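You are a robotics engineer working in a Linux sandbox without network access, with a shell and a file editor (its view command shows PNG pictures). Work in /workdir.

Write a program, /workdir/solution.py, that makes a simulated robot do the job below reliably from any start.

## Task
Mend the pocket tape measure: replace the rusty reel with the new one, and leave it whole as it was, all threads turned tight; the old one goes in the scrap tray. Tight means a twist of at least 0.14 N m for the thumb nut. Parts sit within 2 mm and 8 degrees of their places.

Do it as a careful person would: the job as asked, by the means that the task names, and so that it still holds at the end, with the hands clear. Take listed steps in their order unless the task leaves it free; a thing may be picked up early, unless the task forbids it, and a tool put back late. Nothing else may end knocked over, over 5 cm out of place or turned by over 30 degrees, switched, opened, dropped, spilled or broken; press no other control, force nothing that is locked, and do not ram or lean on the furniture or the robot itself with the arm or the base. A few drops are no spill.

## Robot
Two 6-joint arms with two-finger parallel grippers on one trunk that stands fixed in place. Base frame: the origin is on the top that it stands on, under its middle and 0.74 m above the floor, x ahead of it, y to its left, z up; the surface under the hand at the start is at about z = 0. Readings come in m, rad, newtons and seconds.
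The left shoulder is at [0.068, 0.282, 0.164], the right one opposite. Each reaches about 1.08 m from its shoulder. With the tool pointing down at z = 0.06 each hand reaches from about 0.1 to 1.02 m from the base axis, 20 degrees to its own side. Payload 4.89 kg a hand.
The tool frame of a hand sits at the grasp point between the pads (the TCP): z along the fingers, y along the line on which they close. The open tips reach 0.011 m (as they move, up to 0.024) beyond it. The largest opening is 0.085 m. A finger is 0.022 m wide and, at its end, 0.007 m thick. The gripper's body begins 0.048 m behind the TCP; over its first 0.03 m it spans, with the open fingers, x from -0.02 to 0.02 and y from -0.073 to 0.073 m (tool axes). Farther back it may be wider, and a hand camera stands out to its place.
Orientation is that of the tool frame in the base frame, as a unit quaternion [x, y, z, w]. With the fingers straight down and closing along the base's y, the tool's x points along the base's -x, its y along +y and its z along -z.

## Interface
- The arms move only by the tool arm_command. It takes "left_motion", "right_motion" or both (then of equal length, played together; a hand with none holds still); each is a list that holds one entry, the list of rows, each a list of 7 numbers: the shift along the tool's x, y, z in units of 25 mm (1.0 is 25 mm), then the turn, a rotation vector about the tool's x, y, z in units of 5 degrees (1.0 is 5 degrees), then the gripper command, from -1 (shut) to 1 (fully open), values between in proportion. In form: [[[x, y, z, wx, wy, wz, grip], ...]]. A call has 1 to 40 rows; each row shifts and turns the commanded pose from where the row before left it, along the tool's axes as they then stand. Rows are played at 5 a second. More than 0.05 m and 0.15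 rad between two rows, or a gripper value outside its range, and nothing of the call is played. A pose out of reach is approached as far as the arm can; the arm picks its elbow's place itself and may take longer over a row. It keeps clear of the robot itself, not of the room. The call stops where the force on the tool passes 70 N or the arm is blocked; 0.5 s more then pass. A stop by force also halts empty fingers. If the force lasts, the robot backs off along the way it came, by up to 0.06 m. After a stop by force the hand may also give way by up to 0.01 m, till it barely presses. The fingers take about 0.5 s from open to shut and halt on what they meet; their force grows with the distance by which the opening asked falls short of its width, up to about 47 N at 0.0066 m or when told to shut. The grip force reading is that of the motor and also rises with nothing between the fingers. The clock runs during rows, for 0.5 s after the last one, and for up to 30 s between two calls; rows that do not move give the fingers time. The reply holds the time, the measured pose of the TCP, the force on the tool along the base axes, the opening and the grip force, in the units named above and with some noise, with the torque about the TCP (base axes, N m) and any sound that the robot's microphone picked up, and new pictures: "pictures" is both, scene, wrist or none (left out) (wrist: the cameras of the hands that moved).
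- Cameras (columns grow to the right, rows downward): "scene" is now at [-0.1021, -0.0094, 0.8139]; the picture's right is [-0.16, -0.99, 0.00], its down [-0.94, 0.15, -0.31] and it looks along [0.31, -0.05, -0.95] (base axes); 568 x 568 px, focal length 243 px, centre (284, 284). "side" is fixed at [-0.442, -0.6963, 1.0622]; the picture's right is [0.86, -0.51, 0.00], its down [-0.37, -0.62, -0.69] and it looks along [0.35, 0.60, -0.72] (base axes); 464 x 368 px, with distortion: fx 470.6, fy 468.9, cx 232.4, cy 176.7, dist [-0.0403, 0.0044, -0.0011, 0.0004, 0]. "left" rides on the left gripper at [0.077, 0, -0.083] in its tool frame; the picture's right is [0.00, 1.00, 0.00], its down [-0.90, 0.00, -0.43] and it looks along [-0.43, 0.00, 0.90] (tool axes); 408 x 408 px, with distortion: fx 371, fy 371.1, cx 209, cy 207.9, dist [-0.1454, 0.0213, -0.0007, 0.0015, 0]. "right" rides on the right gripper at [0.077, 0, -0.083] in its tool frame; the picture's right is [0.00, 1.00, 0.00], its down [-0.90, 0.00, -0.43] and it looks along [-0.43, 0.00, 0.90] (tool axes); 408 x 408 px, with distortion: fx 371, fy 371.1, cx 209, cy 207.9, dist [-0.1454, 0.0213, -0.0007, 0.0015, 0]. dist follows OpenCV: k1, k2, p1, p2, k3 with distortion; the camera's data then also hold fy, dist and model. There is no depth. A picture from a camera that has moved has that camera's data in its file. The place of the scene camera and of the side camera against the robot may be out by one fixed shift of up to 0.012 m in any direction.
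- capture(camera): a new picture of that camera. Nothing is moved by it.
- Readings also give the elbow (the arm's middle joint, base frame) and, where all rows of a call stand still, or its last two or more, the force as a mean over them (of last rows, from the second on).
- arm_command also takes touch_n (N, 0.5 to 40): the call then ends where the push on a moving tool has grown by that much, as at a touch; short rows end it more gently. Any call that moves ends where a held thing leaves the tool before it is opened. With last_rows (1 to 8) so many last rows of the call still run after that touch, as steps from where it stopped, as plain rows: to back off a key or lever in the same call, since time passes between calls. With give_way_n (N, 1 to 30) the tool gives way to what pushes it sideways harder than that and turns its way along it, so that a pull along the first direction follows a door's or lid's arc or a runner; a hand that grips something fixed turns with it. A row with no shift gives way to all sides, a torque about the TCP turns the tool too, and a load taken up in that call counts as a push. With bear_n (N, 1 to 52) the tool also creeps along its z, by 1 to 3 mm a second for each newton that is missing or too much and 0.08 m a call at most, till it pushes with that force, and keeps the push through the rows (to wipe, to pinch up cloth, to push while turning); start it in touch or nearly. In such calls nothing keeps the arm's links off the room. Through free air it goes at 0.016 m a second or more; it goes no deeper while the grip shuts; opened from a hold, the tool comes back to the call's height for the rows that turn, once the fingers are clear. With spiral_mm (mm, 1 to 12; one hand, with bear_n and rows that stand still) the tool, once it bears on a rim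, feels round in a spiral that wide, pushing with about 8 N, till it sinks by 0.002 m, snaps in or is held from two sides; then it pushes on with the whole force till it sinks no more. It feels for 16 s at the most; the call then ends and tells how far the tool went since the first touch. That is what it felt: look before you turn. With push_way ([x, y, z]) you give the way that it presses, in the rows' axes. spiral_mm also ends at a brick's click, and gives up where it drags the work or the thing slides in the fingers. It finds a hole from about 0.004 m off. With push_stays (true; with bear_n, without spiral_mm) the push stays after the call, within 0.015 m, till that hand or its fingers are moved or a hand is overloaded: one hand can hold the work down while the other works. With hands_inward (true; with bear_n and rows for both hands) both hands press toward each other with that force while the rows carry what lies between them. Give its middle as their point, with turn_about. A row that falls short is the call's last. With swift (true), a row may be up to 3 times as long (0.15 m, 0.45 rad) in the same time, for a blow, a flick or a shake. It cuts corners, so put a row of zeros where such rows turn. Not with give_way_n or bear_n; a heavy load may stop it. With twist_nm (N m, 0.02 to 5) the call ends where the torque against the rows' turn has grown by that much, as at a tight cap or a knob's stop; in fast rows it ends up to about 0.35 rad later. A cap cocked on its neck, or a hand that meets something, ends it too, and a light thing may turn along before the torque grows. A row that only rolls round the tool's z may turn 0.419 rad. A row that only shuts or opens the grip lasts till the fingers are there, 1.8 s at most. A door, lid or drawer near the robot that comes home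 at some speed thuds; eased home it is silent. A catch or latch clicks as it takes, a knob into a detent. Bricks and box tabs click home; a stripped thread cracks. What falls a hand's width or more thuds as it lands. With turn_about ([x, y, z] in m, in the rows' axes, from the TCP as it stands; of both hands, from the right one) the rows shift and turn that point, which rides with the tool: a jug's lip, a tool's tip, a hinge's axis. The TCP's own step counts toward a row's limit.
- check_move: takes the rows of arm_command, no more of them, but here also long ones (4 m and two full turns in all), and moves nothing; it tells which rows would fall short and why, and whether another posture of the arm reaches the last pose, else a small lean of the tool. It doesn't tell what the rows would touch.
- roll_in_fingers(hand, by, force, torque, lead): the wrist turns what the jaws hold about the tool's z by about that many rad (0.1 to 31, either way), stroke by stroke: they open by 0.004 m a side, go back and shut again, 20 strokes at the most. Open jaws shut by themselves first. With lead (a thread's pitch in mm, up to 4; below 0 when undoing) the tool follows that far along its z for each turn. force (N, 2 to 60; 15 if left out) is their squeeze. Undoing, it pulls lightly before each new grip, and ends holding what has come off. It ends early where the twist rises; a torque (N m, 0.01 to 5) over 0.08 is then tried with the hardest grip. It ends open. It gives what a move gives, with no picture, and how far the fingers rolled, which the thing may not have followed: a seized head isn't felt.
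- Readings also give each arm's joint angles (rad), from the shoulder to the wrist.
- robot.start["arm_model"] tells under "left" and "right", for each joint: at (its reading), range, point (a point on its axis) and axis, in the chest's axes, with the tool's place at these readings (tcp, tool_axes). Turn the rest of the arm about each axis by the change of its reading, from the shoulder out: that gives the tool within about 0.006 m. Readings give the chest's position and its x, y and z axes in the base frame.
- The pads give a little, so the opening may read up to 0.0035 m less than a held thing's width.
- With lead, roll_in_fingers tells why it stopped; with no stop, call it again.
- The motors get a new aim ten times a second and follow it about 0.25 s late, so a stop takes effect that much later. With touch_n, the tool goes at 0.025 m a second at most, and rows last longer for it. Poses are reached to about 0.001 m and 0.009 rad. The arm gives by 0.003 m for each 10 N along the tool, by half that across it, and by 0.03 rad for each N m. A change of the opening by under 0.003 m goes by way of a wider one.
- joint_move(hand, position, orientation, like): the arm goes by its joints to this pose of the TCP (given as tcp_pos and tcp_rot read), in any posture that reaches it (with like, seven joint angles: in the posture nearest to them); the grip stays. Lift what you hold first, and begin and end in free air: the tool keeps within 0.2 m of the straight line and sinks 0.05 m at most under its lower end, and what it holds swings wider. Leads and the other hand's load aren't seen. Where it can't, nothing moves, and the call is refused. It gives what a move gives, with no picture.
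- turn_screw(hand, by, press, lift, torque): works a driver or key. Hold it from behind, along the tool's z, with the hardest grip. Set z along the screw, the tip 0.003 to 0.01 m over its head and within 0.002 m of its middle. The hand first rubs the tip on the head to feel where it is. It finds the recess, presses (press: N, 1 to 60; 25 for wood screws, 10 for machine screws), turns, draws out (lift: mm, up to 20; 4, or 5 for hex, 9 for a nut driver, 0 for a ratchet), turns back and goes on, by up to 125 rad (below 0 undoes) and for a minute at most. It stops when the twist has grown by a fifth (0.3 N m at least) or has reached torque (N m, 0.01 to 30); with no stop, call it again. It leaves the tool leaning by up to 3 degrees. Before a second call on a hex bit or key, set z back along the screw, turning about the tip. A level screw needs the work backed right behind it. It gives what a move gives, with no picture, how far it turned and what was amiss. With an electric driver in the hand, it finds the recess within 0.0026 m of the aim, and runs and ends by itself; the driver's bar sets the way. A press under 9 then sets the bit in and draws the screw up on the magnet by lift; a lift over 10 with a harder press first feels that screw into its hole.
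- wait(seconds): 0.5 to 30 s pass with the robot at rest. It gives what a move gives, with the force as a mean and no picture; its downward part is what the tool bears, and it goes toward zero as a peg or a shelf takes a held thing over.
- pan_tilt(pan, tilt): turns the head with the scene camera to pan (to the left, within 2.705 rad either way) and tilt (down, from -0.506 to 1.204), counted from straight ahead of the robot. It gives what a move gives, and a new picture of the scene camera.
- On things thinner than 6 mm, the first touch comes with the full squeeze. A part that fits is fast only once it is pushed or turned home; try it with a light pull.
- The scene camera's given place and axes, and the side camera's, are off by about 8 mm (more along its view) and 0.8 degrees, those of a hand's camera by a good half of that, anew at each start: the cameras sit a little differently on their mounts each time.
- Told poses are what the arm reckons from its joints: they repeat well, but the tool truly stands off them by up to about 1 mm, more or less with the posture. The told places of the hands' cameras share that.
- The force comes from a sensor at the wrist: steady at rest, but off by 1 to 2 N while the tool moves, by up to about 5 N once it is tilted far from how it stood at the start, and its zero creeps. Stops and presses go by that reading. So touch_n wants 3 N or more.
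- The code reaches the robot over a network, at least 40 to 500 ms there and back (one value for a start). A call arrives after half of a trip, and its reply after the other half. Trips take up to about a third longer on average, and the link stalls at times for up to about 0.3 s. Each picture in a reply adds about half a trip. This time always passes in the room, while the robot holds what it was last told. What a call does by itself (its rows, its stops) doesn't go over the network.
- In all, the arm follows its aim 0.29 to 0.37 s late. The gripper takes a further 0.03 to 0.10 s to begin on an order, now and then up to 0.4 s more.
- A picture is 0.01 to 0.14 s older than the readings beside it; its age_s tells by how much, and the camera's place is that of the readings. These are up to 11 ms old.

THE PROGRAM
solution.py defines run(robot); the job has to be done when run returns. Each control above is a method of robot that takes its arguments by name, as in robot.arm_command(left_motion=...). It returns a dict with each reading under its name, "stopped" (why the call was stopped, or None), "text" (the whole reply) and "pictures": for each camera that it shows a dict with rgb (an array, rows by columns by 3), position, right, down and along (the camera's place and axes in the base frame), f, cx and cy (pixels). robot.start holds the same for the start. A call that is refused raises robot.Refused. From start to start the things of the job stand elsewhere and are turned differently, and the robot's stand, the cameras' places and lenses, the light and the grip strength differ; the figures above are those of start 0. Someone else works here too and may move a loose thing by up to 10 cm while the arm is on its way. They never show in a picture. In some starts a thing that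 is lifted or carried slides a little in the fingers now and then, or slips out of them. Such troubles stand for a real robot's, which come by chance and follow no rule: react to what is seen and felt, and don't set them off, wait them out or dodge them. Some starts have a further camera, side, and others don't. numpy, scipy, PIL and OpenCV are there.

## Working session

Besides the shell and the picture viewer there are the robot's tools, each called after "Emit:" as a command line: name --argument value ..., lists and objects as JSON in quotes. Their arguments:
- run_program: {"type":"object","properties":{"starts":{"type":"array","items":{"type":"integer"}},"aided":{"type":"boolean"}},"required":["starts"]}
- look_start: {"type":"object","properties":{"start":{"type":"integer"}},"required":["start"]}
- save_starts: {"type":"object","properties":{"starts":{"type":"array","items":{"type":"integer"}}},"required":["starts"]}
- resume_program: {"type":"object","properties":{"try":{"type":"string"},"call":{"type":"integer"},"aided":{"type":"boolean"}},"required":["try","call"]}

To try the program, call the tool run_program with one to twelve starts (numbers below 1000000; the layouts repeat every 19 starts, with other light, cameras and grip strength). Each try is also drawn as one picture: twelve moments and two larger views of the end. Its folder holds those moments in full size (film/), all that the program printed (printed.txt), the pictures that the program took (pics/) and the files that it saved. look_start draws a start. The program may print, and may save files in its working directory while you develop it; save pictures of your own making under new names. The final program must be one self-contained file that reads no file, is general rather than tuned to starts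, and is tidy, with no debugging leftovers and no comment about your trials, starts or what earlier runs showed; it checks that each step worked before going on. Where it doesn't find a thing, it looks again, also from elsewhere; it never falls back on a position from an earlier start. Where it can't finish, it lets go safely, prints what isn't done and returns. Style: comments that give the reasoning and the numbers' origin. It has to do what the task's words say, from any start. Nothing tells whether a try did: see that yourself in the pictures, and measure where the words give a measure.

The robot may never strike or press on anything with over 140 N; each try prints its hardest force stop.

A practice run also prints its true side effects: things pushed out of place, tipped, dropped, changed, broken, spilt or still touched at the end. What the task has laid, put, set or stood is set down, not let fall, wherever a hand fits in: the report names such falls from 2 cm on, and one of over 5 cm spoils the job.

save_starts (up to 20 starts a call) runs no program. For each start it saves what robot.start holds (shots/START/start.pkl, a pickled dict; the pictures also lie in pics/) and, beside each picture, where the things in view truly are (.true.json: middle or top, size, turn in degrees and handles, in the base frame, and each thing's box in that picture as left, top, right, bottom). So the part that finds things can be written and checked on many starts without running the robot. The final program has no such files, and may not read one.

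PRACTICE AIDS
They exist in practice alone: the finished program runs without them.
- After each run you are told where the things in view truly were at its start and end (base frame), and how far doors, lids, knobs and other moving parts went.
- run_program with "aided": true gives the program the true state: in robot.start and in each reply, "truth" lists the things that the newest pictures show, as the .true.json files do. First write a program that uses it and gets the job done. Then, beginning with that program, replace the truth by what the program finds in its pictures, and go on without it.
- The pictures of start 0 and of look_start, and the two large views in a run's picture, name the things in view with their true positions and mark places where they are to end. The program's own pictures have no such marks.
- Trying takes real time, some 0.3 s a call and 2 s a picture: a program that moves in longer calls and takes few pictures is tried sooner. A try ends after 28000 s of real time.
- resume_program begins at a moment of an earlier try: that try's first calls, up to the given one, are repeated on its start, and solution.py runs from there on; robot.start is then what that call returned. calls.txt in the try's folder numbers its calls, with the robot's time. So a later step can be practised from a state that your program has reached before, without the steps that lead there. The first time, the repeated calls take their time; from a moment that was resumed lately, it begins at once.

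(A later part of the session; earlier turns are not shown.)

```bash
cd /workdir; for s in 1 2 3 5; do echo "=== $s"; cut -c1-200 runs/018_start$s/trace.txt; done
```

```text
=== 1
[21 #11] leaflet (416.0 71.7 0.0 y-94.0) err(2.0 11.7 0.0 y0.0) [' err(-0.4 2.1 0.', ' err(-1.5 1.6 0.', ' err(-2.6 2.7 0.']
[45 #23] calib right True [-1.8  1.   3.5  2.2  2.6 -0.7] 0.99
[47 #25] see tape measure CLOSED_CASE (130.9 107.1 0.0 y-144.8) 0.99  err(-0.2 0.4 0.0 y0.2)
[56 #29] nut top 60.2
Trouble: the grip on the nut failed
   strokes 315:86
[78 #37] make safe [131.4 107.6  49.3] [-0.1 -0.4  3.1] w0.0 None
[87 #43] see tape measure CLOSED_CASE (143.1 85.8 0.0 y-48.1) 0.98  err(-0.1 0.8 0.0 y-0.1)
   strokes 315:36 315:-10 315:-56 315:-103 315:-148 315:165 315:119
[186 #83] take thumb nut w20.0  (1.9 1.0 -27.7 y-82.7) 0.64  err(0.1 1.3 0.0 y-128.1)
[192 #88] held True (1.7 0.9 -27.7 y-82.7) 0.79 fit  err(0.3 0.9 -0.6 y-128.8)
[200 #91] let go thumb nut (230.1 49.9 -0.3 y-52.8) F [0.4 0.2 0.3] case 0.00  err(-0.9 -1.0 0.0 y-11.1)
[204 #95] see tape measure CLOSED_CASE (143.6 86.7 0.0 y-37.0) 0.93  err(-0.3 -0.1 0.0 y-0.0)
[215 #99] take cover w57.2  (0.3 -0.2 -24.1 y49.7) 1.00  err(0.4 0.8 0.0 y-0.3)
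[221 #102] held True (0.5 -0.2 -24.1 y49.5) 0.82 fit  err(0.2 -0.1 0.0 y-0.5)
[228 #105] let go cover (65.0 169.7 0.3 y-40.5) F [0.1 0.2 0.7] case 0.93  err(-0.3 -0.1 0.0 y-0.0)
[233 #109] see tape measure RUSTY_IN_CASE (143.4 86.2 0.0 y-37.1) 0.88  err(-0.5 -0.6 0.0 y-0.1)
[236 #111] tray (154.8 -100.6 0.0 y0.0)  err(-1.2 4.4 0.0 y104.0)
[239 #113] see tape measure RUSTY_IN_CASE (143.6 86.4 0.0 y-37.2) 0.83  err(-0.4 -0.4 0.0 y-0.2)
[247 #117] take rusty reel w44.8  (1.4 -0.6 -33.6 y48.8) 0.97  err(0.4 -0.8 0.0 y-1.1)
[252 #120] held True (1.7 -0.3 -33.6 y49.4) 0.96 fit  err(0.0 -1.8 0.1 y-0.3)
[260 #123] let go rusty reel (153.6 -92.6 4.3 y-40.8) F [0.1 0.2 0.2] case 0.83  err(0.6 -0.4 0.0 y-0.2)
[264 #127] see rusty reel RUSTY_REEL (153.5 -91.7 4.0 y-30.5) 1.00  err(-0.5 -0.1 0.0 y9.5)
[268 #130] see tape measure EMPTY_CASE (143.2 86.8 0.0 y-38.0) 0.85  err(0.3 -0.0 0.0 y-1.0)
[270 #132] see new reel NEW_REEL (250.9 217.6 0.0 y101.4) 0.77  err(-0.7 -0.1 0.0 y-0.6)
[281 #136] take new reel w45.2  (2.2 1.0 -34.7 y65.9) 0.63  err(0.7 1.6 0.0 y0.2)
[289 #139] held False (2.2 1.0 -34.7 y65.9) 0.77 fit  err(-0.3 -0.3 0.4 y0.1)
Trouble: the new reel slid in the fingers
[289 #139] make safe [154.4 137.4  78.1] [ 0.4  0.7 -1. ] w45.2 None
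[292 #141] held False (2.2 1.0 -34.7 y65.9) 0.83 fit  err(-0.1 -0.5 0.0 y0.1)
[299 #144] let go new reel (185.3 200.2 -0.1 y-39.1) F [0.2 0.5 0.5] case 0.85  err(0.3 -0.0 0.0 y-1.0)
[304 #148] see tape measure EMPTY_CASE (143.3 86.7 0.0 y-37.7) 0.90  err(0.4 -0.1 0.0 y-0.7)
[307 #150] see new reel NEW_REEL (184.2 201.7 0.0 y-38.4) 0.81  err(0.3 -0.6 0.0 y0.6)
[314 #154] take new reel w44.8  (0.0 -0.5 -34.8 y49.2) 0.76  err(-0.2 0.1 0.0 y-0.1)
[319 #157] held True (0.3 -0.3 -34.8 y48.8) 0.64 fit  err(-0.2 -0.8 -0.2 y0.0)
[330 #160] seated after 2 calls, gap 0.3
[330 #160] let go new reel (143.8 86.9 3.3 y-37.4) F [-0.2  0.4  0.4] case 0.68  err(-0.6 -0.1 0.0 y-0.6)
[334 #164] see tape measure NEW_IN_CASE (143.4 87.3 0.0 y-38.2) 0.90  err(-0.6 0.5 0.0 y-1.2)
[337 #166] see cover COVER (64.9 170.1 0.0 y-40.4) 0.94  err(-0.1 0.2 0.0 y-0.4)
[345 #170] take cover w57.2  (0.5 -0.5 -24.4 y50.1) 0.90  err(0.2 -0.2 0.0 y-0.4)
[350 #173] held True (0.5 -0.3 -24.4 y50.1) 0.90 fit  err(0.1 0.6 -0.1 y0.6)
[359 #176] seated after 2 calls, gap 0.3
[359 #176] let go cover (143.6 87.6 11.3 y-37.6) F [0.4 0.6 0.6] case 0.99  err(-0.2 0.8 0.0 y-0.8)
[363 #180] see tape measure CLOSED_CASE (143.5 87.8 0.0 y-37.6) 0.98  err(-0.5 1.0 0.0 y-0.6)
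[366 #182] see thumb nut NUT (229.1 49.1 0.0 y0.0) 0.56  err(-0.9 0.1 0.0 y-76.0)
[373 #186] take thumb nut w19.2  (0.4 -0.4 -27.6 y90.2) 0.57  err(-0.3 -0.3 0.0 y-74.0) tilt1
[378 #189] held True (-0.1 -0.6 -27.6 y90.2) 0.59 fit  err(-0.8 0.2 0.2 y-74.0)
[384 #192] seated after 2 calls, gap 0.4
[384 #192] let go thumb nut (143.8 88.1 31.4 y0.0) F [0.2 0.3 0.4] case 0.97  err(-0.4 0.1 0.0 y-0.7)
[388 #196] see tape measure CLOSED_CASE (143.8 88.1 0.0 y-37.7) 0.97  err(-0.2 0.3 0.0 y-0.7)
Trouble: the nut was not felt
   strokes -315:154 -315:-161 -315:-115 HARD 0.28@58N:-151 -315:165 -315:-134 -315:-82 -315:-35 -315:106
[527 #254] make safe [143.5  91.7  73.9] [ 0.9 -0.3 -1.6] w20.0 None
[530 #257] see tape measure CLOSED_CASE (143.3 96.7 0.0 y-58.2) 0.99  err(0.0 0.6 0.0 y-0.2)
Trouble: the nut was not felt
   strokes -315:104
[561 #269] make safe [141.5  97.2  73.9] [ 0.6  0.4 -1.4] w20.0 None
[564 #272] see tape measure CLOSED_CASE (140.8 99.1 0.0 y-11.6) 0.99  err(0.1 0.8 0.0 y0.4)
Trouble: the nut was not felt
   strokes -315:103
[595 #284] make safe [140.7 100.8  74.6] [ 0.3  0.  -1.7] w20.0 None
[598 #287] see tape measure CLOSED_CASE (140.0 101.6 0.0 y33.3) 1.00  err(0.1 0.3 0.0 y-0.7)
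Trouble: the nut was not felt
   strokes -315:102
[630 #299] make safe [139.3 101.5  74.2] [ 0.8  0.3 -1.7] w20.0 None
[633 #302] see tape measure CLOSED_CASE (139.3 101.8 0.0 y76.8) 1.00  err(-0.4 1.1 0.0 y-1.2)
Trouble: the nut was not felt
   strokes -315:102
[664 #314] make safe [140.1 101.5  74.2] [ 0.4 -0.1 -1.6] w19.6 None
[667 #317] see tape measure CLOSED_CASE (139.9 101.5 0.0 y120.4) 1.00  err(0.2 0.6 0.0 y-0.6)
Trouble: the nut was not felt
   strokes -315:100
[698 #329] make safe [138.9 102.4  74.4] [ 0.7  0.  -1.9] w19.6 None
[701 #332] see tape measure CLOSED_CASE (138.5 103.0 0.0 y163.4) 1.00  err(0.3 0.4 0.0 y0.4)
Trouble: the nut was not felt
   strokes -315:100
[732 #344] make safe [139.6 102.8  74.6] [ 0.5  0.3 -1.4] w19.6 None
[735 #347] see tape measure CLOSED_CASE (141.4 101.2 0.0 y-156.2) 1.00  err(-0.8 0.7 0.0 y-0.2)
Trouble: the nut was not felt
   strokes -315:100
[767 #359] make safe [139.3 103.5  74.1] [ 0.4  0.2 -1.4] w18.8 None
[772 #361] twist 0.00
Not done: the tape measure is not screwed shut
=== 2
[21 #11] leaflet (380.0 58.5 0.0 y-90.0) err(-3.0 9.5 0.0 y1.0) [' err(8.2 -0.7 -4', ' err(4.3 3.8 0.0', ' err(4.4 6.5 0.0']
[41 #23] calib right True [ 5.  -0.4 -4.6  0.2  5.2  6.1] 0.96
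[44 #25] see tape measure CLOSED_CASE (166.6 -77.7 0.0 y-91.5) 0.99  err(-0.4 1.0 0.0 y0.5)
[51 #29] nut top 60.5
   strokes 315:129 315:83 315:37 315:-9 315:-55 315:-103 315:-151 315:162
[157 #74] take thumb nut w18.5  (1.3 0.4 -28.0 y-111.7) 0.91  err(0.4 0.2 -0.0 y1.5)
[162 #79] held True (1.5 0.7 -28.0 y-111.7) 0.89 fit  err(0.4 1.1 -0.4 y1.2)
[169 #82] let go thumb nut (170.7 -174.2 -0.5 y-96.8) F [0.3 0.4 0.7] case 0.42  err(-0.7 -0.4 0.0 y163.5)
[173 #86] see tape measure CLOSED_CASE (166.9 -76.5 0.0 y105.7) 1.00  err(-0.4 0.7 0.0 y0.7)
[183 #90] take cover w57.1  (0.8 -0.1 -24.9 y-129.3) 0.93  err(-0.4 0.7 0.0 y1.4)
[188 #93] held True (0.6 -0.5 -24.9 y-130.1) 0.99 fit  err(-0.5 1.2 0.0 y-0.1)
[194 #96] let go cover (169.4 50.6 0.2 y109.9) F [0.8 0.6 1.3] case 1.00  err(-0.4 0.7 0.0 y0.7)
[199 #100] see tape measure RUSTY_IN_CASE (166.4 -77.4 0.0 y106.6) 0.83  err(-0.9 -0.1 0.0 y1.6)
[201 #102] tray (30.8 -170.7 0.0 y0.0)  err(0.8 2.3 0.0 y100.0)
[204 #104] see tape measure RUSTY_IN_CASE (166.7 -77.0 0.0 y106.0) 0.77  err(-0.7 0.3 0.0 y1.0)
[215 #108] take rusty reel w45.6  (0.7 0.3 -34.3 y35.4) 0.94  err(-0.1 1.7 0.0 y1.5)
[221 #111] held True (0.5 -0.3 -34.3 y35.6) 1.00 fit  err(-1.1 0.3 0.1 y2.5)
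[227 #114] let go rusty reel (39.3 -172.4 4.6 y-159.5) F [0.2 0.  0.6] case 0.77  err(-0.7 0.3 0.0 y1.0)
[231 #118] see rusty reel RUSTY_REEL (40.2 -172.2 4.0 y-147.5) 1.00  err(-1.2 1.3 0.0 y14.5)
[233 #120] see tape measure EMPTY_CASE (166.6 -76.8 0.0 y104.8) 0.76  err(-0.8 0.5 0.0 y-0.2)
[236 #122] see new reel NEW_REEL (59.9 280.7 4.0 y-44.9) 0.64  err(-0.8 0.0 0.0 y0.1)
[248 #126] take new reel w44.9 lean15 (-4.7 -0.1 -35.3 y48.1) 0.58  err(-0.5 0.5 0.0 y-2.0)
[258 #129] held True (-4.4 0.3 -35.3 y48.5) 0.65 fit  err(0.3 0.3 -0.2 y-1.3)
[264 #132] let go new reel (290.6 -279.8 0.3 y-26.8) F [ 0.7  0.3 -0.2] case 0.76  err(-0.8 0.5 0.0 y-0.2)
[268 #136] see new reel NEW_REEL (290.3 -279.9 0.0 y-30.2) 0.80  err(0.5 0.5 0.0 y-0.2)
[275 #140] take new reel w45.1  (0.0 0.0 -34.1 y35.2) 0.74  err(0.2 0.3 0.0 y-0.0)
[284 #143] held False (0.0 0.0 -34.1 y35.2) 0.65 fit  err(-0.2 1.6 0.2 y-0.7)
Trouble: the new reel slid in the fingers
[284 #143] make safe [ 148.6 -124.    77.3] [ 0.6  0.  -0.3] w45.1 None
[288 #145] held False (0.0 0.0 -34.1 y35.2) 0.81 fit  err(-0.0 2.0 0.3 y0.2)
Trouble: the right hand lost its load
[291 #146] make safe [ 290.1 -279.4   74.9] [-0.1  0.   0.4] w0.0 stopped in row 4 (right hand): the held thing left the tool; the commanded pose is now the measured one
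[295 #150] see tape measure EMPTY_CASE (166.6 -76.8 0.0 y105.4) 0.86  err(-0.8 0.4 0.0 y0.4)
[299 #154] see new reel NEW_REEL (289.9 -324.2 0.0 y132.9) 0.79  err(-0.1 1.7 0.0 y-0.1)
[306 #158] take new reel w45.1  (0.6 0.1 -34.1 y35.1) 0.70  err(-0.0 1.0 0.0 y-0.1)
[312 #161] held True (0.7 0.6 -34.1 y34.5) 0.69 fit  err(-0.0 1.3 -0.1 y-0.2)
[322 #164] seated after 2 calls, gap 0.0
[322 #164] let go new reel (167.1 -76.9 3.0 y105.5) F [0.5 0.3 1.2] case 0.84  err(-0.5 1.6 0.0 y0.2)
[326 #168] see tape measure NEW_IN_CASE (166.8 -77.3 0.0 y105.5) 0.95  err(-0.5 0.9 0.0 y0.5)
[328 #170] see cover COVER (169.3 50.7 0.0 y109.9) 0.98  err(-0.2 0.9 0.0 y-0.1)
[335 #174] take cover w57.1  (-0.5 0.1 -24.3 y29.5) 0.98  err(-0.5 0.8 0.0 y-0.7)
[340 #177] held True (-0.5 0.5 -24.3 y29.4) 0.97 fit  err(-0.5 0.5 -0.2 y-0.6)
[357 #181] seated after 3 calls, gap -0.2
[357 #181] let go cover (167.1 -77.2 10.8 y104.5) F [0.7 1.2 3.4] case 0.94  err(-1.4 -0.2 0.0 y-0.5)
[361 #186] see tape measure CLOSED_CASE (167.2 -77.1 0.0 y104.7) 0.99  err(-1.2 0.2 0.0 y-0.3)
[363 #188] see thumb nut NUT (170.5 -174.1 0.0 y0.0) 0.91  err(-0.5 0.9 0.0 y98.0)
Trouble: the grip on the thumb nut failed
[370 #191] make safe [ 170.8 -174.4   28.3] [ 0.3 -0.2  0.1] w0.0 None
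[374 #195] see tape measure CLOSED_CASE (167.5 -77.1 0.0 y104.6) 1.00  err(-0.8 0.1 0.0 y-0.4)
[378 #199] see thumb nut NUT (120.9 -192.0 0.0 y0.0) 0.87  err(-0.1 1.0 0.0 y97.0)
[378 #199] use left
[416 #214] calib left True [-1.7  4.2  6.2 -4.7  3.2 -0.5] 0.82
[418 #216] see thumb nut NUT (120.7 -193.3 0.0 y0.0) 0.90  err(-0.3 -0.3 0.0 y97.0)
[424 #220] take thumb nut w19.7  (0.7 0.6 -28.7 y-29.6) 0.75  err(0.4 0.4 0.0 y96.9)
[429 #223] held True (0.8 0.2 -28.7 y-18.9) 0.72 fit  err(0.5 0.4 -0.2 y107.6)
[442 #227] seated after 3 calls, gap 0.3
[442 #227] let go thumb nut (167.4 -78.7 31.3 y11.0) F [-0.4  0.3  3.4] case 0.80  err(0.7 0.5 0.0 y4.4)
[447 #232] see tape measure CLOSED_CASE (166.0 -79.2 0.0 y104.3) 0.50  err(-0.4 0.1 0.0 y-0.7)
Trouble: the nut was not felt
   strokes -315:-156 -315:-111 -315:-64 HARD 0.27@57N:-102 -315:-116 -315:-67 -315:-19 -315:27 -315:161
[574 #290] make safe [167.1 -77.8  74.3] [-0.2  0.1 -1.4] w18.5 None
[577 #293] see tape measure CLOSED_CASE (167.1 -77.1 0.0 y52.1) 0.52  err(-0.1 0.9 0.0 y0.1)
   strokes -315:160
[606 #305] nut top 56.2
   strokes HARD 0.39@57N:128 HARD 0.40@56N:125 HARD 0.43@58N:117
[682 #341] make safe [169.9 -85.6  49.4] [ 0.1 -0.6  0.6] w33.6 None
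[686 #345] see tape measure CLOSED_CASE (172.0 -87.6 0.0 y54.0) 0.52  err(0.8 -0.5 0.0 y-2.0)
[691 #349] take tape measure w19.9  (0.8 0.4 -53.9 y-74.7) 0.72  err(0.2 -0.7 0.0 y-1.8)
[699 #352] let go tape measure (173.2 -87.6 0.1 y-91.4) F [0.  0.1 0.8] case 0.72  err(-0.9 0.1 0.0 y143.0) tilt1
[702 #356] see tape measure CLOSED_CASE (172.5 -88.1 0.0 y-91.3) 0.50  err(-0.5 -0.4 0.0 y-2.3)
[708 #357] twist 0.16
The tape measure is mended.
=== 3
[20 #11] leaflet (-186.6 -26.6 0.0 y94.0) [' err(2.5 -1.4 0.', ' err(0.7 -3.6 0.', ' err(1.8 1.3 0.0']
[40 #23] calib right True [-1.8  2.  -3.3  1.4 -2.2 -4.2] 0.98
[42 #25] see tape measure CLOSED_CASE (124.5 -30.3 0.0 y41.2) 0.97  err(0.5 0.6 0.0 y-0.8)
[46 #29] take tape measure w18.5  (0.4 -0.5 -53.7 y-156.8) 0.97  err(0.4 1.1 0.0 y0.3)
[51 #32] held True (0.3 -0.2 -53.7 y-156.9) 0.98 fit  err(0.6 0.3 -0.2 y-0.2)
[57 #35] let go tape measure (185.3 -9.8 0.3 y38.3) F [ 0.6 -0.6  0.3] case 0.98  err(-60.5 -19.5 0.0 y3.2)
[60 #39] see tape measure CLOSED_CASE (185.2 -9.5 0.0 y37.7) 0.98  err(0.3 1.3 0.0 y-0.3)
[66 #43] nut top 60.8
   strokes 315:91 315:45 315:-1 315:-49 315:-95 315:-141 315:172 315:126
[167 #88] take thumb nut w18.5  (2.0 0.3 -28.5 y13.5) 0.36  err(1.4 0.7 0.0 y-8.3)
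[171 #93] held True (1.4 -0.0 -28.5 y13.5) 0.51 fit  err(0.4 0.5 -0.6 y-8.6) tilt1
[177 #96] let go thumb nut (214.8 79.8 -0.7 y43.4) F [ 0.6 -0.6  0.6] case 0.39  err(-0.5 -0.8 0.0 y117.7)
[181 #100] see tape measure CLOSED_CASE (186.1 -8.5 0.0 y-80.4) 0.98  err(0.3 0.2 0.0 y-0.4)
[191 #104] take cover w57.3  (0.3 0.2 -25.4 y50.0) 1.00  err(0.8 0.4 0.0 y0.3) tilt1
[195 #107] held True (0.5 0.2 -25.4 y49.9) 0.98 fit  err(0.7 0.2 -0.0 y-0.1) tilt1
[201 #110] let go cover (140.6 -114.5 -0.0 y-85.1) F [ 0.5 -0.9  0.2] case 0.98  err(0.3 0.2 0.0 y-0.4)
[205 #114] see tape measure RUSTY_IN_CASE (186.0 -8.9 0.0 y-80.6) 0.76  err(0.2 -0.2 0.0 y-0.6)
[207 #116] tray (30.0 184.4 0.0 y0.0)  err(2.0 2.4 0.0 y-64.0)
[210 #118] see tape measure RUSTY_IN_CASE (185.6 -8.8 0.0 y-80.5) 0.75  err(-0.2 -0.1 0.0 y-0.5)
[216 #122] take rusty reel w44.7  (-0.1 0.2 -34.1 y50.5) 0.98  err(0.5 -0.0 0.0 y1.9)
[221 #125] held True (-0.2 -0.3 -34.1 y50.3) 1.00 fit  err(0.3 -0.1 0.0 y1.5)
[227 #128] let go rusty reel (33.7 192.6 4.0 y-84.7) F [0.9 0.2 0.5] case 0.75  err(-0.2 -0.1 0.0 y0.5)
[230 #132] see rusty reel RUSTY_REEL (33.8 192.4 4.0 y-74.7) 1.00  err(0.3 0.4 0.0 y11.3)
[233 #135] see tape measure EMPTY_CASE (186.1 -8.3 0.0 y-80.1) 0.69  err(0.4 0.4 0.0 y0.9)
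[236 #137] see new reel NEW_REEL (18.2 -112.5 0.0 y68.4) 0.63  err(0.1 0.5 0.0 y1.4)
[247 #141] take new reel w45.5  (1.0 0.3 -34.9 y33.5) 0.77  err(0.9 1.2 0.0 y-0.1)
[254 #144] held True (0.2 0.2 -34.9 y33.4) 0.70 fit  err(0.1 0.3 0.5 y-0.0)
[263 #147] seated after 2 calls, gap -0.1
[263 #147] let go new reel (185.8 -8.7 2.9 y-79.9) F [ 0.6 -0.5 -0.3] case 0.59  err(-0.1 -0.1 0.0 y0.8)
[267 #151] see tape measure NEW_IN_CASE (186.5 -8.1 0.0 y-79.6) 0.91  err(0.7 0.6 0.0 y1.4)
[268 #153] see cover COVER (140.5 -114.4 0.0 y-85.0) 0.97  err(0.6 0.3 0.0 y-0.0)
[275 #157] take cover w57.3  (0.1 -0.0 -24.6 y49.9) 0.99  err(0.8 0.4 0.0 y-0.1)
[280 #160] held True (0.3 0.2 -24.6 y49.8) 1.00 fit  err(0.7 0.6 0.1 y0.2)
[296 #164] seated after 3 calls, gap -0.2
[296 #164] let go cover (186.9 -7.2 10.8 y-81.2) F [ 0.2 -0.2  3.8] case 0.99  err(0.3 -0.2 0.0 y0.0)
[300 #169] see tape measure CLOSED_CASE (186.4 -7.6 0.0 y-81.2) 0.96  err(0.6 0.1 0.0 y-0.2)
[302 #171] see thumb nut NUT (214.3 79.3 0.0 y0.0) 0.91  err(0.3 0.3 0.0 y-52.0)
[307 #175] take thumb nut w19.5  (-0.5 0.2 -28.1 y135.0) 0.91  err(0.5 0.1 0.0 y-52.0)
[311 #178] held True (-0.4 0.1 -28.1 y135.0) 0.74 fit  err(0.4 -0.3 0.6 y-52.0)
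[316 #181] seated after 2 calls, gap 0.5
[316 #181] let go thumb nut (185.6 -7.8 31.5 y-0.0) F [ 0.9 -0.1  0.7] case 0.90  err(0.1 -0.0 0.0 y0.6)
[319 #185] see tape measure CLOSED_CASE (186.1 -7.5 0.0 y-81.2) 0.96  err(0.3 0.2 0.0 y-0.2)
Trouble: the nut was not felt
   strokes -315:-170 -315:-97 -315:-33 HARD 0.27@59N:-72 -315:-23 -315:22 -315:68 -315:137 -315:132
[437 #243] make safe [188.2  -7.5  74.9] [ 1.3 -0.7 -0.7] w18.5 None
[440 #246] see tape measure CLOSED_CASE (189.1 -7.9 0.0 y-115.3) 0.99  err(0.6 -0.1 0.0 y-0.3)
   strokes -315:132
[466 #258] nut top 60.9
   strokes HARD 0.35@57N:100 HARD 0.35@56N:98 HARD 0.39@56N:91 HARD 0.36@56N:83
[551 #304] make safe [196.6  -0.6  49.5] [ 1.2 -1.   0.1] w34.5 None
[553 #307] see tape measure CLOSED_CASE (196.2 0.2 0.0 y97.8) 0.98  err(-0.1 0.5 0.0 y-2.2)
[557 #311] take tape measure w18.7  (0.1 -0.3 -53.0 y-150.7) 0.94  err(0.0 0.8 0.0 y-2.1)
[566 #315] let go tape measure (124.8 -30.2 0.0 y41.4) F [ 1.2 -0.5  1.1] case 0.94  err(72.1 31.1 0.0 y54.8)
[570 #319] see tape measure CLOSED_CASE (124.5 -29.7 0.0 y41.1) 0.98  err(0.4 1.2 0.0 y-1.9)
[572 #320] twist 0.09
Not done: the nut took only 0.09 N m
=== 5
[22 #11] leaflet (407.9 19.1 0.0 y-102.0) err(1.9 17.1 0.0 y-1.0) [' err(-2.4 5.1 0.', ' err(-4.1 1.5 0.', ' err(-5.4 2.1 0.']
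[22 #11] use left
[73 #28] calib left True [-5.9 -0.7  3.9  0.9 10.1  3.8] 0.98
[75 #30] see tape measure CLOSED_CASE (135.9 26.5 0.0 y-75.1) 0.97  err(0.2 -0.8 0.0 y-0.1)
[81 #34] take tape measure w18.4  (0.1 -0.0 -53.3 y-110.8) 0.97  err(0.2 -0.9 0.0 y0.2)
[86 #37] held True (0.1 -0.0 -53.3 y-111.5) 0.94 fit  err(0.8 -0.8 -0.5 y-0.5)
[93 #40] let go tape measure (170.3 -10.3 0.5 y-66.3) F [-0.2  0.2  0. ] case 0.94  err(-33.6 36.3 0.0 y-9.1)
[97 #44] see tape measure CLOSED_CASE (170.1 -9.9 0.0 y-66.5) 1.00  err(0.6 -0.1 0.0 y-0.5)
[104 #48] nut top 60.4
   strokes 315:52 315:4 315:-42 315:-88 315:-134 315:-180 315:134 315:90
[216 #93] take thumb nut w18.4  (1.8 -0.3 -28.6 y22.4) 0.55  err(0.6 -0.3 0.0 y0.5)
[222 #98] held False (1.8 -0.3 -28.6 y22.4) 0.41 fit  err(1.2 -0.4 0.1 y-2.8)
[230 #101] let go thumb nut (109.7 94.8 -0.5 y-67.5) F [-0.3  0.8  0.7] case 0.50  err(0.9 0.6 0.0 y89.5)
[234 #105] see tape measure CLOSED_CASE (169.9 -11.2 0.0 y-154.2) 0.99  err(0.7 -0.8 0.0 y1.8)
[244 #109] take cover w57.1  (0.2 0.2 -24.1 y49.6) 1.00  err(0.4 0.1 0.0 y0.3)
[250 #112] held True (0.4 0.3 -24.1 y49.6) 0.97 fit  err(0.0 -0.8 0.2 y-0.2)
[257 #115] let go cover (34.9 139.5 0.2 y-160.7) F [-0.8 -0.5  0.2] case 0.99  err(0.7 0.2 0.0 y0.8)
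[262 #119] see tape measure RUSTY_IN_CASE (169.0 -11.3 0.0 y-156.3) 0.70  err(-0.2 0.2 0.0 y-1.3)
[265 #121] tray (111.9 -172.7 0.0 y0.0)  err(3.9 -2.7 0.0 y80.0)
[268 #123] see tape measure RUSTY_IN_CASE (168.8 -11.1 0.0 y-156.2) 0.73  err(-0.4 0.3 0.0 y-1.2)
[275 #127] take rusty reel w45.1  (0.4 0.7 -34.3 y50.7) 0.98  err(-1.2 -0.4 0.0 y-2.6)
[281 #130] held True (0.2 0.2 -34.3 y50.5) 1.00 fit  err(-0.4 -0.3 0.7 y-2.7)
[287 #133] let go rusty reel (120.6 -174.7 4.5 y-159.7) F [0.5 0.6 0.4] case 0.73  err(-0.4 0.4 0.0 y-0.2)
[291 #137] see rusty reel RUSTY_REEL (120.8 -175.0 4.0 y-144.7) 1.00  err(-0.6 -0.2 0.0 y12.3)
[294 #139] see tape measure EMPTY_CASE (168.9 -11.5 0.0 y-155.8) 0.65  err(-0.3 -0.0 0.0 y0.2)
[297 #141] see new reel NEW_REEL (200.8 128.8 0.0 y-31.4) 0.78  err(-0.0 0.3 0.0 y-1.4)
[307 #145] take new reel w45.1  (1.4 -0.2 -33.8 y51.3) 0.86  err(0.9 -0.9 0.0 y-0.2)
[314 #148] held True (1.4 0.4 -33.8 y50.5) 0.62 fit  err(-0.6 -0.4 0.3 y-0.7) tilt1
[325 #151] seated after 2 calls, gap -0.2
[325 #151] let go new reel (168.4 -10.7 2.8 y-156.6) F [-0.2  0.6 -0.3] case 0.63  err(-0.4 -0.6 0.0 y-0.4)
[329 #155] see tape measure NEW_IN_CASE (168.7 -10.8 0.0 y-155.2) 0.77  err(-0.5 -0.4 0.0 y0.8)
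[332 #157] see cover COVER (35.2 140.0 0.0 y-160.9) 1.00  err(-0.0 -0.5 0.0 y-0.9)
[340 #161] take cover w57.1  (0.1 0.2 -24.9 y50.0) 1.00  err(0.0 -0.9 0.0 y0.2)
[346 #164] held True (0.2 0.3 -24.9 y50.0) 1.00 fit  err(0.1 -0.1 0.4 y-0.2)
[363 #168] seated after 3 calls, gap 0.1
[363 #168] let go cover (168.8 -10.3 11.1 y-156.8) F [-0.1 -0.5  3.2] case 0.98  err(0.7 -0.1 0.0 y-0.3)
[368 #173] see tape measure CLOSED_CASE (168.7 -10.1 0.0 y-156.4) 0.98  err(0.5 0.3 0.0 y-0.4)
[371 #175] see thumb nut NUT (109.5 95.4 0.0 y0.0) 0.90  err(-0.5 -0.6 0.0 y67.0)
[378 #179] take thumb nut w19.6  (-0.3 0.4 -28.6 y-150.1) 0.87  err(-0.2 -0.5 -0.0 y67.0)
[383 #182] held True (0.2 0.4 -28.6 y-150.1) 0.85 fit  err(-0.8 0.0 -0.4 y67.0)
[389 #185] seated after 2 calls, gap 0.3
[389 #185] let go thumb nut (168.9 -10.3 31.3 y-0.0) F [0.3 0.5 0.2] case 0.98  err(-0.7 -0.5 0.0 y0.1)
[393 #189] see tape measure CLOSED_CASE (169.7 -10.3 0.0 y-156.1) 0.98  err(0.5 -0.9 0.0 y-0.1)
Trouble: the nut was not felt
   strokes -315:135 -315:-178 -315:-132 HARD 0.25@57N:-153 -315:88 -315:152 -315:-150 -315:-105 -315:89
[526 #247] make safe [171.8 -13.3  74.6] [-0.6 -0.5 -1.4] w18.4 None
[529 #250] see tape measure CLOSED_CASE (170.8 -20.0 0.0 y174.8) 0.95  err(0.5 -0.9 0.0 y-1.2)
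Trouble: the nut was not felt
   strokes -315:88
[560 #262] make safe [170.6 -20.9  74.5] [-0.2  0.4 -1.4] w18.4 None
[563 #265] see tape measure CLOSED_CASE (171.0 -21.5 0.0 y-139.8) 1.00  err(1.0 -0.4 0.0 y-0.8)
Trouble: the nut was not felt
   strokes -315:87
[593 #277] make safe [169.4 -21.8  74.2] [-0.1  0.2 -1. ] w18.4 None
[596 #280] see tape measure CLOSED_CASE (170.3 -22.8 0.0 y-94.2) 1.00  err(0.2 -0.1 0.0 y-0.2)
Trouble: the nut was not felt
   strokes -315:87
[626 #292] make safe [169.7 -21.9  75.2] [-0.5 -0.4 -1.5] w18.4 None
[629 #295] see tape measure CLOSED_CASE (170.3 -22.4 0.0 y-49.7) 0.98  err(0.1 -0.4 0.0 y-1.7)
Trouble: the nut was not felt
   strokes -315:86
[659 #307] make safe [169.7 -22.3  74.8] [-0.8 -0.3 -1.2] w18.4 None
[662 #310] see tape measure CLOSED_CASE (169.5 -22.7 0.0 y-3.9) 1.00  err(0.8 -0.7 0.0 y-0.9)
Trouble: the nut was not felt
   strokes -315:86
[692 #322] make safe [168.7 -21.6  75.2] [-0.5  0.1 -1.6] w18.4 None
[696 #325] see tape measure CLOSED_CASE (169.0 -22.1 0.0 y41.7) 1.00  err(1.0 -0.3 0.0 y-1.3)
Trouble: the nut was not felt
   strokes -315:85
[726 #337] make safe [168.6 -22.8  74.6] [-0.4  0.  -2.1] w18.4 None
[729 #340] see tape measure CLOSED_CASE (168.9 -23.5 0.0 y87.0) 1.00  err(0.9 -0.2 0.0 y-1.0)
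Trouble: the nut was not felt
   strokes -315:85 -315:84
[773 #358] make safe [169.7 -22.9  74.6] [-0.5 -0.2 -1.6] w18.4 None
[780 #360] twist 0.00
Not done: the tape measure is not screwed shut
```

```bash
cd /workdir; ls runs/018_start3; ls runs/018_start3/film | head -3; cat runs/018_start3/printed.txt | tail -20 | cut -c1-600; for s in 6 7 8 10; do echo "=== $s"; cut -c1-200 runs/018_start$s/trace.txt | grep -v -e ' see ' -e 'held True' | awk '/the nut was not felt/{n++} n<2'; done
```

```text
calls.txt
film
film.png
log.pkl
pics
printed.txt
solution.py
trace.txt
00_0s.png
01_26s.png
02_51s.png
Trouble: the nut was not felt
Not done: the nut took only 0.09 N m
=== 6
[20 #11] leaflet (423.4 77.7 0.0 y-96.0) err(-3.6 -1.3 0.0 y1.0) [' err(2.1 -0.6 0.', ' err(-0.2 -2.0 0', ' err(4.5 -1.2 0.']
[41 #23] calib right True [  1.2   2.7 -12.6  -4.6   0.1  14.6] 0.99
[51 #29] nut top 60.4
   strokes 315:-131 315:-178 315:136 315:90 315:44 315:-2 315:-49 315:-95
[161 #74] take thumb nut w19.9  (-0.0 -0.3 -28.2 y-91.7) 0.94  err(-1.2 -0.4 0.0 y3.4)
[173 #82] let go thumb nut (200.1 -55.1 -0.5 y-76.7) F [-0.3  0.7  1.6] case 0.38  err(-1.0 -0.7 0.0 y-90.6)
[186 #90] take cover w57.3  (-0.3 -0.2 -24.5 y50.3) 0.99  err(-0.7 -0.2 0.0 y-0.3)
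[198 #96] let go cover (244.6 244.9 0.0 y20.3) F [-0.6  0.6  2. ] case 0.99  err(-0.3 0.1 0.0 y-0.7)
[206 #102] tray (89.4 -149.2 0.0 y0.0)  err(-1.6 -0.2 0.0 y116.0)
[215 #108] take rusty reel w44.9  (-0.5 -0.7 -34.0 y50.9) 0.94  err(0.9 -0.2 0.0 y0.8)
[228 #114] let go rusty reel (82.4 -146.7 4.1 y20.7) F [-0.2  1.   1.2] case 0.71  err(-0.3 -0.2 0.0 y-0.2)
[244 #126] take new reel w44.9  (0.1 -0.3 -35.0 y49.4) 0.62  err(0.4 0.1 0.0 y-0.2)
[258 #132] seated after 2 calls, gap -0.3
[258 #132] let go new reel (238.9 33.9 2.7 y20.9) F [0.2 0.1 2.3] case 0.76  err(0.3 -0.6 0.0 y-0.2)
[273 #143] take cover w57.3  (-0.4 -0.2 -24.8 y49.9) 0.98  err(-0.3 0.1 0.0 y0.3)
[296 #150] seated after 3 calls, gap -0.2
[296 #150] let go cover (238.0 34.2 10.8 y20.6) F [0.  0.9 1.2] case 0.89  err(-0.5 0.3 0.0 y-0.6)
[308 #160] take thumb nut w19.9  (0.1 -0.3 -28.4 y30.0) 0.88  err(0.4 -0.8 0.0 y80.0)
[318 #166] seated after 2 calls, gap 0.5
[318 #166] let go thumb nut (238.3 33.2 31.5 y0.0) F [-0.1  0.7  2.2] case 0.94  err(0.6 -1.2 0.0 y-1.2)
Trouble: the nut was not felt
   strokes -315:-53 -315:-7 -315:40 HARD 0.24@55N:3 -315:146 -315:-147 -315:-86 -315:-28
[438 #223] make safe [238.   30.5  74.2] [-0.7  0.4 -0.5] w18.3 None
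=== 7
[20 #11] leaflet (368.0 127.5 0.0 y-90.0) err(-4.0 7.5 0.0 y-1.0) [' err(-1.5 0.2 0.', ' err(1.2 0.9 0.0', ' err(-1.7 2.2 0.']
[20 #11] use left
[68 #28] calib left True [-2.2  1.  -1.7 -4.9 -6.5  1.7] 0.98
[77 #34] nut top 60.3
   strokes 315:-167 315:148 315:99 315:51 315:4 315:-45 315:-94 315:-140
[185 #79] take thumb nut w18.4  (1.1 -0.5 -28.4 y10.9) 0.50  err(-0.2 -0.0 0.0 y-11.5)
[197 #87] let go thumb nut (-40.5 154.4 -0.3 y-94.3) F [0.4 0.  0.6] case 0.16  err(-0.5 1.4 0.0 y-150.5)
[214 #95] take cover w57.2  (0.2 0.2 -23.5 y50.4) 1.00  err(-0.6 -0.1 0.0 y0.1)
[225 #101] let go cover (170.1 184.7 0.1 y65.2) F [-0.2 -0.5  0.8] case 0.98  err(-0.5 0.6 0.0 y-0.4)
[232 #107] tray (112.1 -128.4 0.0 y0.0)  err(-1.9 -1.4 0.0 y104.0)
[242 #113] take rusty reel w44.8  (0.4 -0.1 -34.3 y49.4) 0.88  err(0.9 0.1 0.0 y-1.1)
[256 #119] let go rusty reel (106.0 -134.1 4.0 y79.0) F [0.  0.2 0.8] case 0.88  err(0.3 0.4 0.0 y0.3)
[275 #131] take new reel w44.8  (1.0 0.4 -33.9 y51.0) 0.74  err(-0.8 -0.4 -0.0 y-0.4)
[283 #134] held False (1.0 0.4 -33.9 y51.0) 0.60 fit  err(0.8 0.1 0.4 y-0.4)
Trouble: the new reel slid in the fingers
[283 #134] make safe [  0.7 112.4  76.3] [ 0.6 -0.2 -0.4] w44.8 None
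[293 #139] let go new reel (185.0 3.8 -0.0 y66.1) F [ 0.5 -0.4  1.3] case 0.81  err(-0.4 0.3 0.0 y0.2)
[307 #149] take new reel w44.8  (-0.2 0.3 -34.8 y49.3) 0.73  err(1.0 0.2 0.0 y0.4)
[323 #155] seated after 2 calls, gap -0.1
[323 #155] let go new reel (50.2 125.9 2.9 y66.4) F [ 0.3 -0.3  1.3] case 0.73  err(-0.2 0.4 0.0 y0.5)
[336 #165] take cover w57.2  (0.7 0.2 -24.0 y50.1) 0.99  err(-0.5 0.3 0.0 y0.1)
[350 #171] seated after 2 calls, gap 0.2
[350 #171] let go cover (50.6 125.8 11.2 y67.2) F [ 0.5 -0.4  1.4] case 0.67  err(-0.2 -0.1 0.0 y0.8)
[362 #181] take thumb nut w19.6  (-0.1 0.0 -27.9 y-15.1) 0.93  err(0.4 0.1 0.0 y83.0)
[372 #187] seated after 2 calls, gap 0.4
[372 #187] let go thumb nut (49.9 125.9 31.4 y-0.0) F [ 0.3 -0.4  1. ] case 0.95  err(1.0 -0.0 0.0 y0.3)
Trouble: the nut was not felt
   strokes -315:-104 -315:-58 -315:-12 HARD 0.28@59N:-53 -315:3 -315:53 -315:97 -315:-147
[493 #243] make safe [ 50.6 124.3  74.5] [ 0.2 -0.2 -1.5] w18.8 None
=== 8
[19 #11] leaflet (543.8 262.3 0.0 y-130.0) err(117.8 315.3 0.0 y-41.0) [' err(-0.7 -1.4 -', ' err(2.9 -3.2 0.', ' err(-0.1 1.4 0.']
[39 #23] calib right True [ -0.1   2.9   6.5  -4.1   2.9 -10.4] 0.97
[48 #29] nut top 60.1
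   strokes 315:-88 315:-132 315:-179 315:134 315:89 315:43 315:-2 315:-48
[154 #74] take thumb nut w18.3  (0.6 0.4 -27.8 y-114.7) 0.84  err(0.2 -0.1 -0.0 y-1.9)
[166 #82] let go thumb nut (230.1 170.0 -1.9 y-84.7) F [0.2 0.1 1. ] case 0.46  err(-0.1 -0.8 0.0 y-48.9)
[179 #90] take cover w57.3  (0.0 -0.2 -24.2 y49.5) 1.00  err(-0.5 -0.3 0.0 y0.7)
[189 #96] let go cover (275.1 -39.2 -0.2 y-40.3) F [ 0.3 -0.1  0.9] case 0.95  err(0.5 -0.2 0.0 y1.2)
[196 #102] tray (131.6 13.3 0.0 y0.0)  err(-0.4 3.3 0.0 y-92.0)
[205 #108] take rusty reel w44.3  (1.2 -0.2 -34.8 y49.7) 0.98  err(0.0 -0.8 0.0 y1.8)
[218 #114] let go rusty reel (139.3 11.1 4.2 y-160.4) F [0.5 0.  0.9] case 0.70  err(0.3 -0.5 0.0 y1.0)
Trouble: the fingers did not get down to the new reel
[232 #124] make safe [ 92.1 272.1  49.8] [ 0.  -0.1  1. ] w62.3 None
Trouble: the fingers did not get down to the new reel
[243 #132] make safe [ 92.5 271.6  50.6] [ 0.5 -0.3  0.8] w62.3 None
[259 #142] take new reel w45.0 lean15 (-4.9 -0.7 -35.1 y19.5) 0.70  err(-1.0 -0.6 -0.0 y0.0)
[271 #148] let go new reel (274.7 244.7 -0.0 y-100.7) F [0.7 0.  1.3] case 0.81  err(-0.9 0.2 0.0 y1.5)
[282 #156] take new reel w45.0  (0.4 -0.9 -33.3 y50.0) 0.86  err(-1.0 -0.2 0.0 y0.8)
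[302 #163] seated after 3 calls, gap -0.1
[302 #163] let go new reel (251.2 79.5 2.9 y-42.6) F [ 0.4 -0.2  3. ] case 0.69  err(0.0 -1.0 0.0 y0.5)
[316 #174] take cover w57.3  (0.5 -0.3 -24.3 y50.1) 1.00  err(-0.0 0.5 0.0 y0.8)
[338 #181] seated after 3 calls, gap -0.2
[338 #181] let go cover (252.0 79.3 10.8 y-41.6) F [ 0.5 -0.1  0.8] case 0.88  err(-1.1 0.3 0.0 y1.8)
[349 #191] take thumb nut w19.5  (-0.4 -0.7 -28.2 y90.1) 0.65  err(-0.9 -0.5 0.0 y82.0)
[359 #197] seated after 2 calls, gap 0.3
[359 #197] let go thumb nut (253.4 79.4 31.3 y0.0) F [ 0.2 -0.2  1.2] case 1.00  err(-1.1 -1.6 0.0 y1.8)
Trouble: the nut was not felt
   strokes -315:14 -315:59 -315:105 HARD 0.26@56N:67 -315:30 -315:112 -315:175 -315:-139 -315:-37
[486 #259] make safe [254.7  76.1  74.7] [ 0.2  0.3 -1.3] w18.3 None
=== 10
[21 #11] leaflet (423.9 73.2 0.0 y-86.0) err(4.9 10.2 0.0 y0.0) [' err(1.0 3.7 0.0', ' err(-1.8 3.0 0.', ' err(-2.7 4.0 0.']
[42 #23] calib right True [ 0.2 -5.   2.5  0.5  6.4 -8.9] 0.99
[51 #29] nut top 60.2
   strokes 315:69 315:22 315:-23 315:-70 315:-116 315:-162 315:152 315:105
[156 #74] take thumb nut w18.2  (2.3 -0.3 -28.5 y-152.2) 0.83  err(0.6 0.0 0.0 y5.4)
[168 #82] let go thumb nut (154.8 -69.0 -0.7 y-122.3) F [-0.6  0.3  1. ] case 0.39  err(-1.6 -1.0 0.0 y111.4)
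[188 #91] take cover w57.4  (0.1 -0.4 -24.1 y50.2) 0.90  err(0.3 1.2 -0.0 y0.6)
[198 #97] let go cover (215.7 124.3 -0.1 y140.0) F [-0.3  0.2  1. ] case 1.00  err(-0.1 0.1 0.0 y0.3)
[205 #103] tray (78.8 -171.6 0.0 y0.0)  err(0.8 -1.6 0.0 y120.0)
[214 #109] take rusty reel w44.1  (0.2 -0.9 -33.4 y50.0) 0.94  err(0.6 1.5 0.0 y4.0)
[226 #115] let go rusty reel (87.1 -174.4 4.3 y-160.1) F [-0.2  0.8  1.6] case 0.89  err(-0.2 1.3 0.0 y1.9)
[241 #127] take new reel w44.8  (0.4 -0.5 -33.3 y50.2) 0.77  err(-0.3 1.1 0.0 y0.9)
[256 #133] seated after 2 calls, gap -0.2
[256 #133] let go new reel (149.6 27.0 2.8 y128.2) F [0.6 1.1 1.3] case 0.83  err(1.0 1.2 0.0 y0.3)
[269 #143] take cover w57.4  (-0.4 -0.8 -24.4 y50.3) 0.99  err(0.7 0.5 0.0 y1.3)
[291 #150] seated after 3 calls, gap 0.3
[291 #150] let go cover (147.8 26.7 11.3 y127.7) F [0.5 0.6 0.8] case 0.82  err(1.2 1.0 0.0 y0.7)
[303 #160] take thumb nut w19.8  (-0.6 -0.9 -28.2 y-90.0) 0.92  err(0.8 1.4 0.0 y127.0)
[312 #166] seated after 2 calls, gap 0.2
[312 #166] let go thumb nut (148.2 26.5 31.2 y-0.1) F [0.4 1.  1.1] case 0.99  err(1.3 0.7 0.0 y0.6)
Trouble: the nut was not felt
   strokes -315:152 -315:-162 -315:-116 HARD 0.24@56N:-137 -315:-164 -315:-111 -315:-62 -315:-16 -315:109
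[444 #229] make safe [149.7  26.3  74.5] [ 0.7  1.  -1.1] w18.2 None
```

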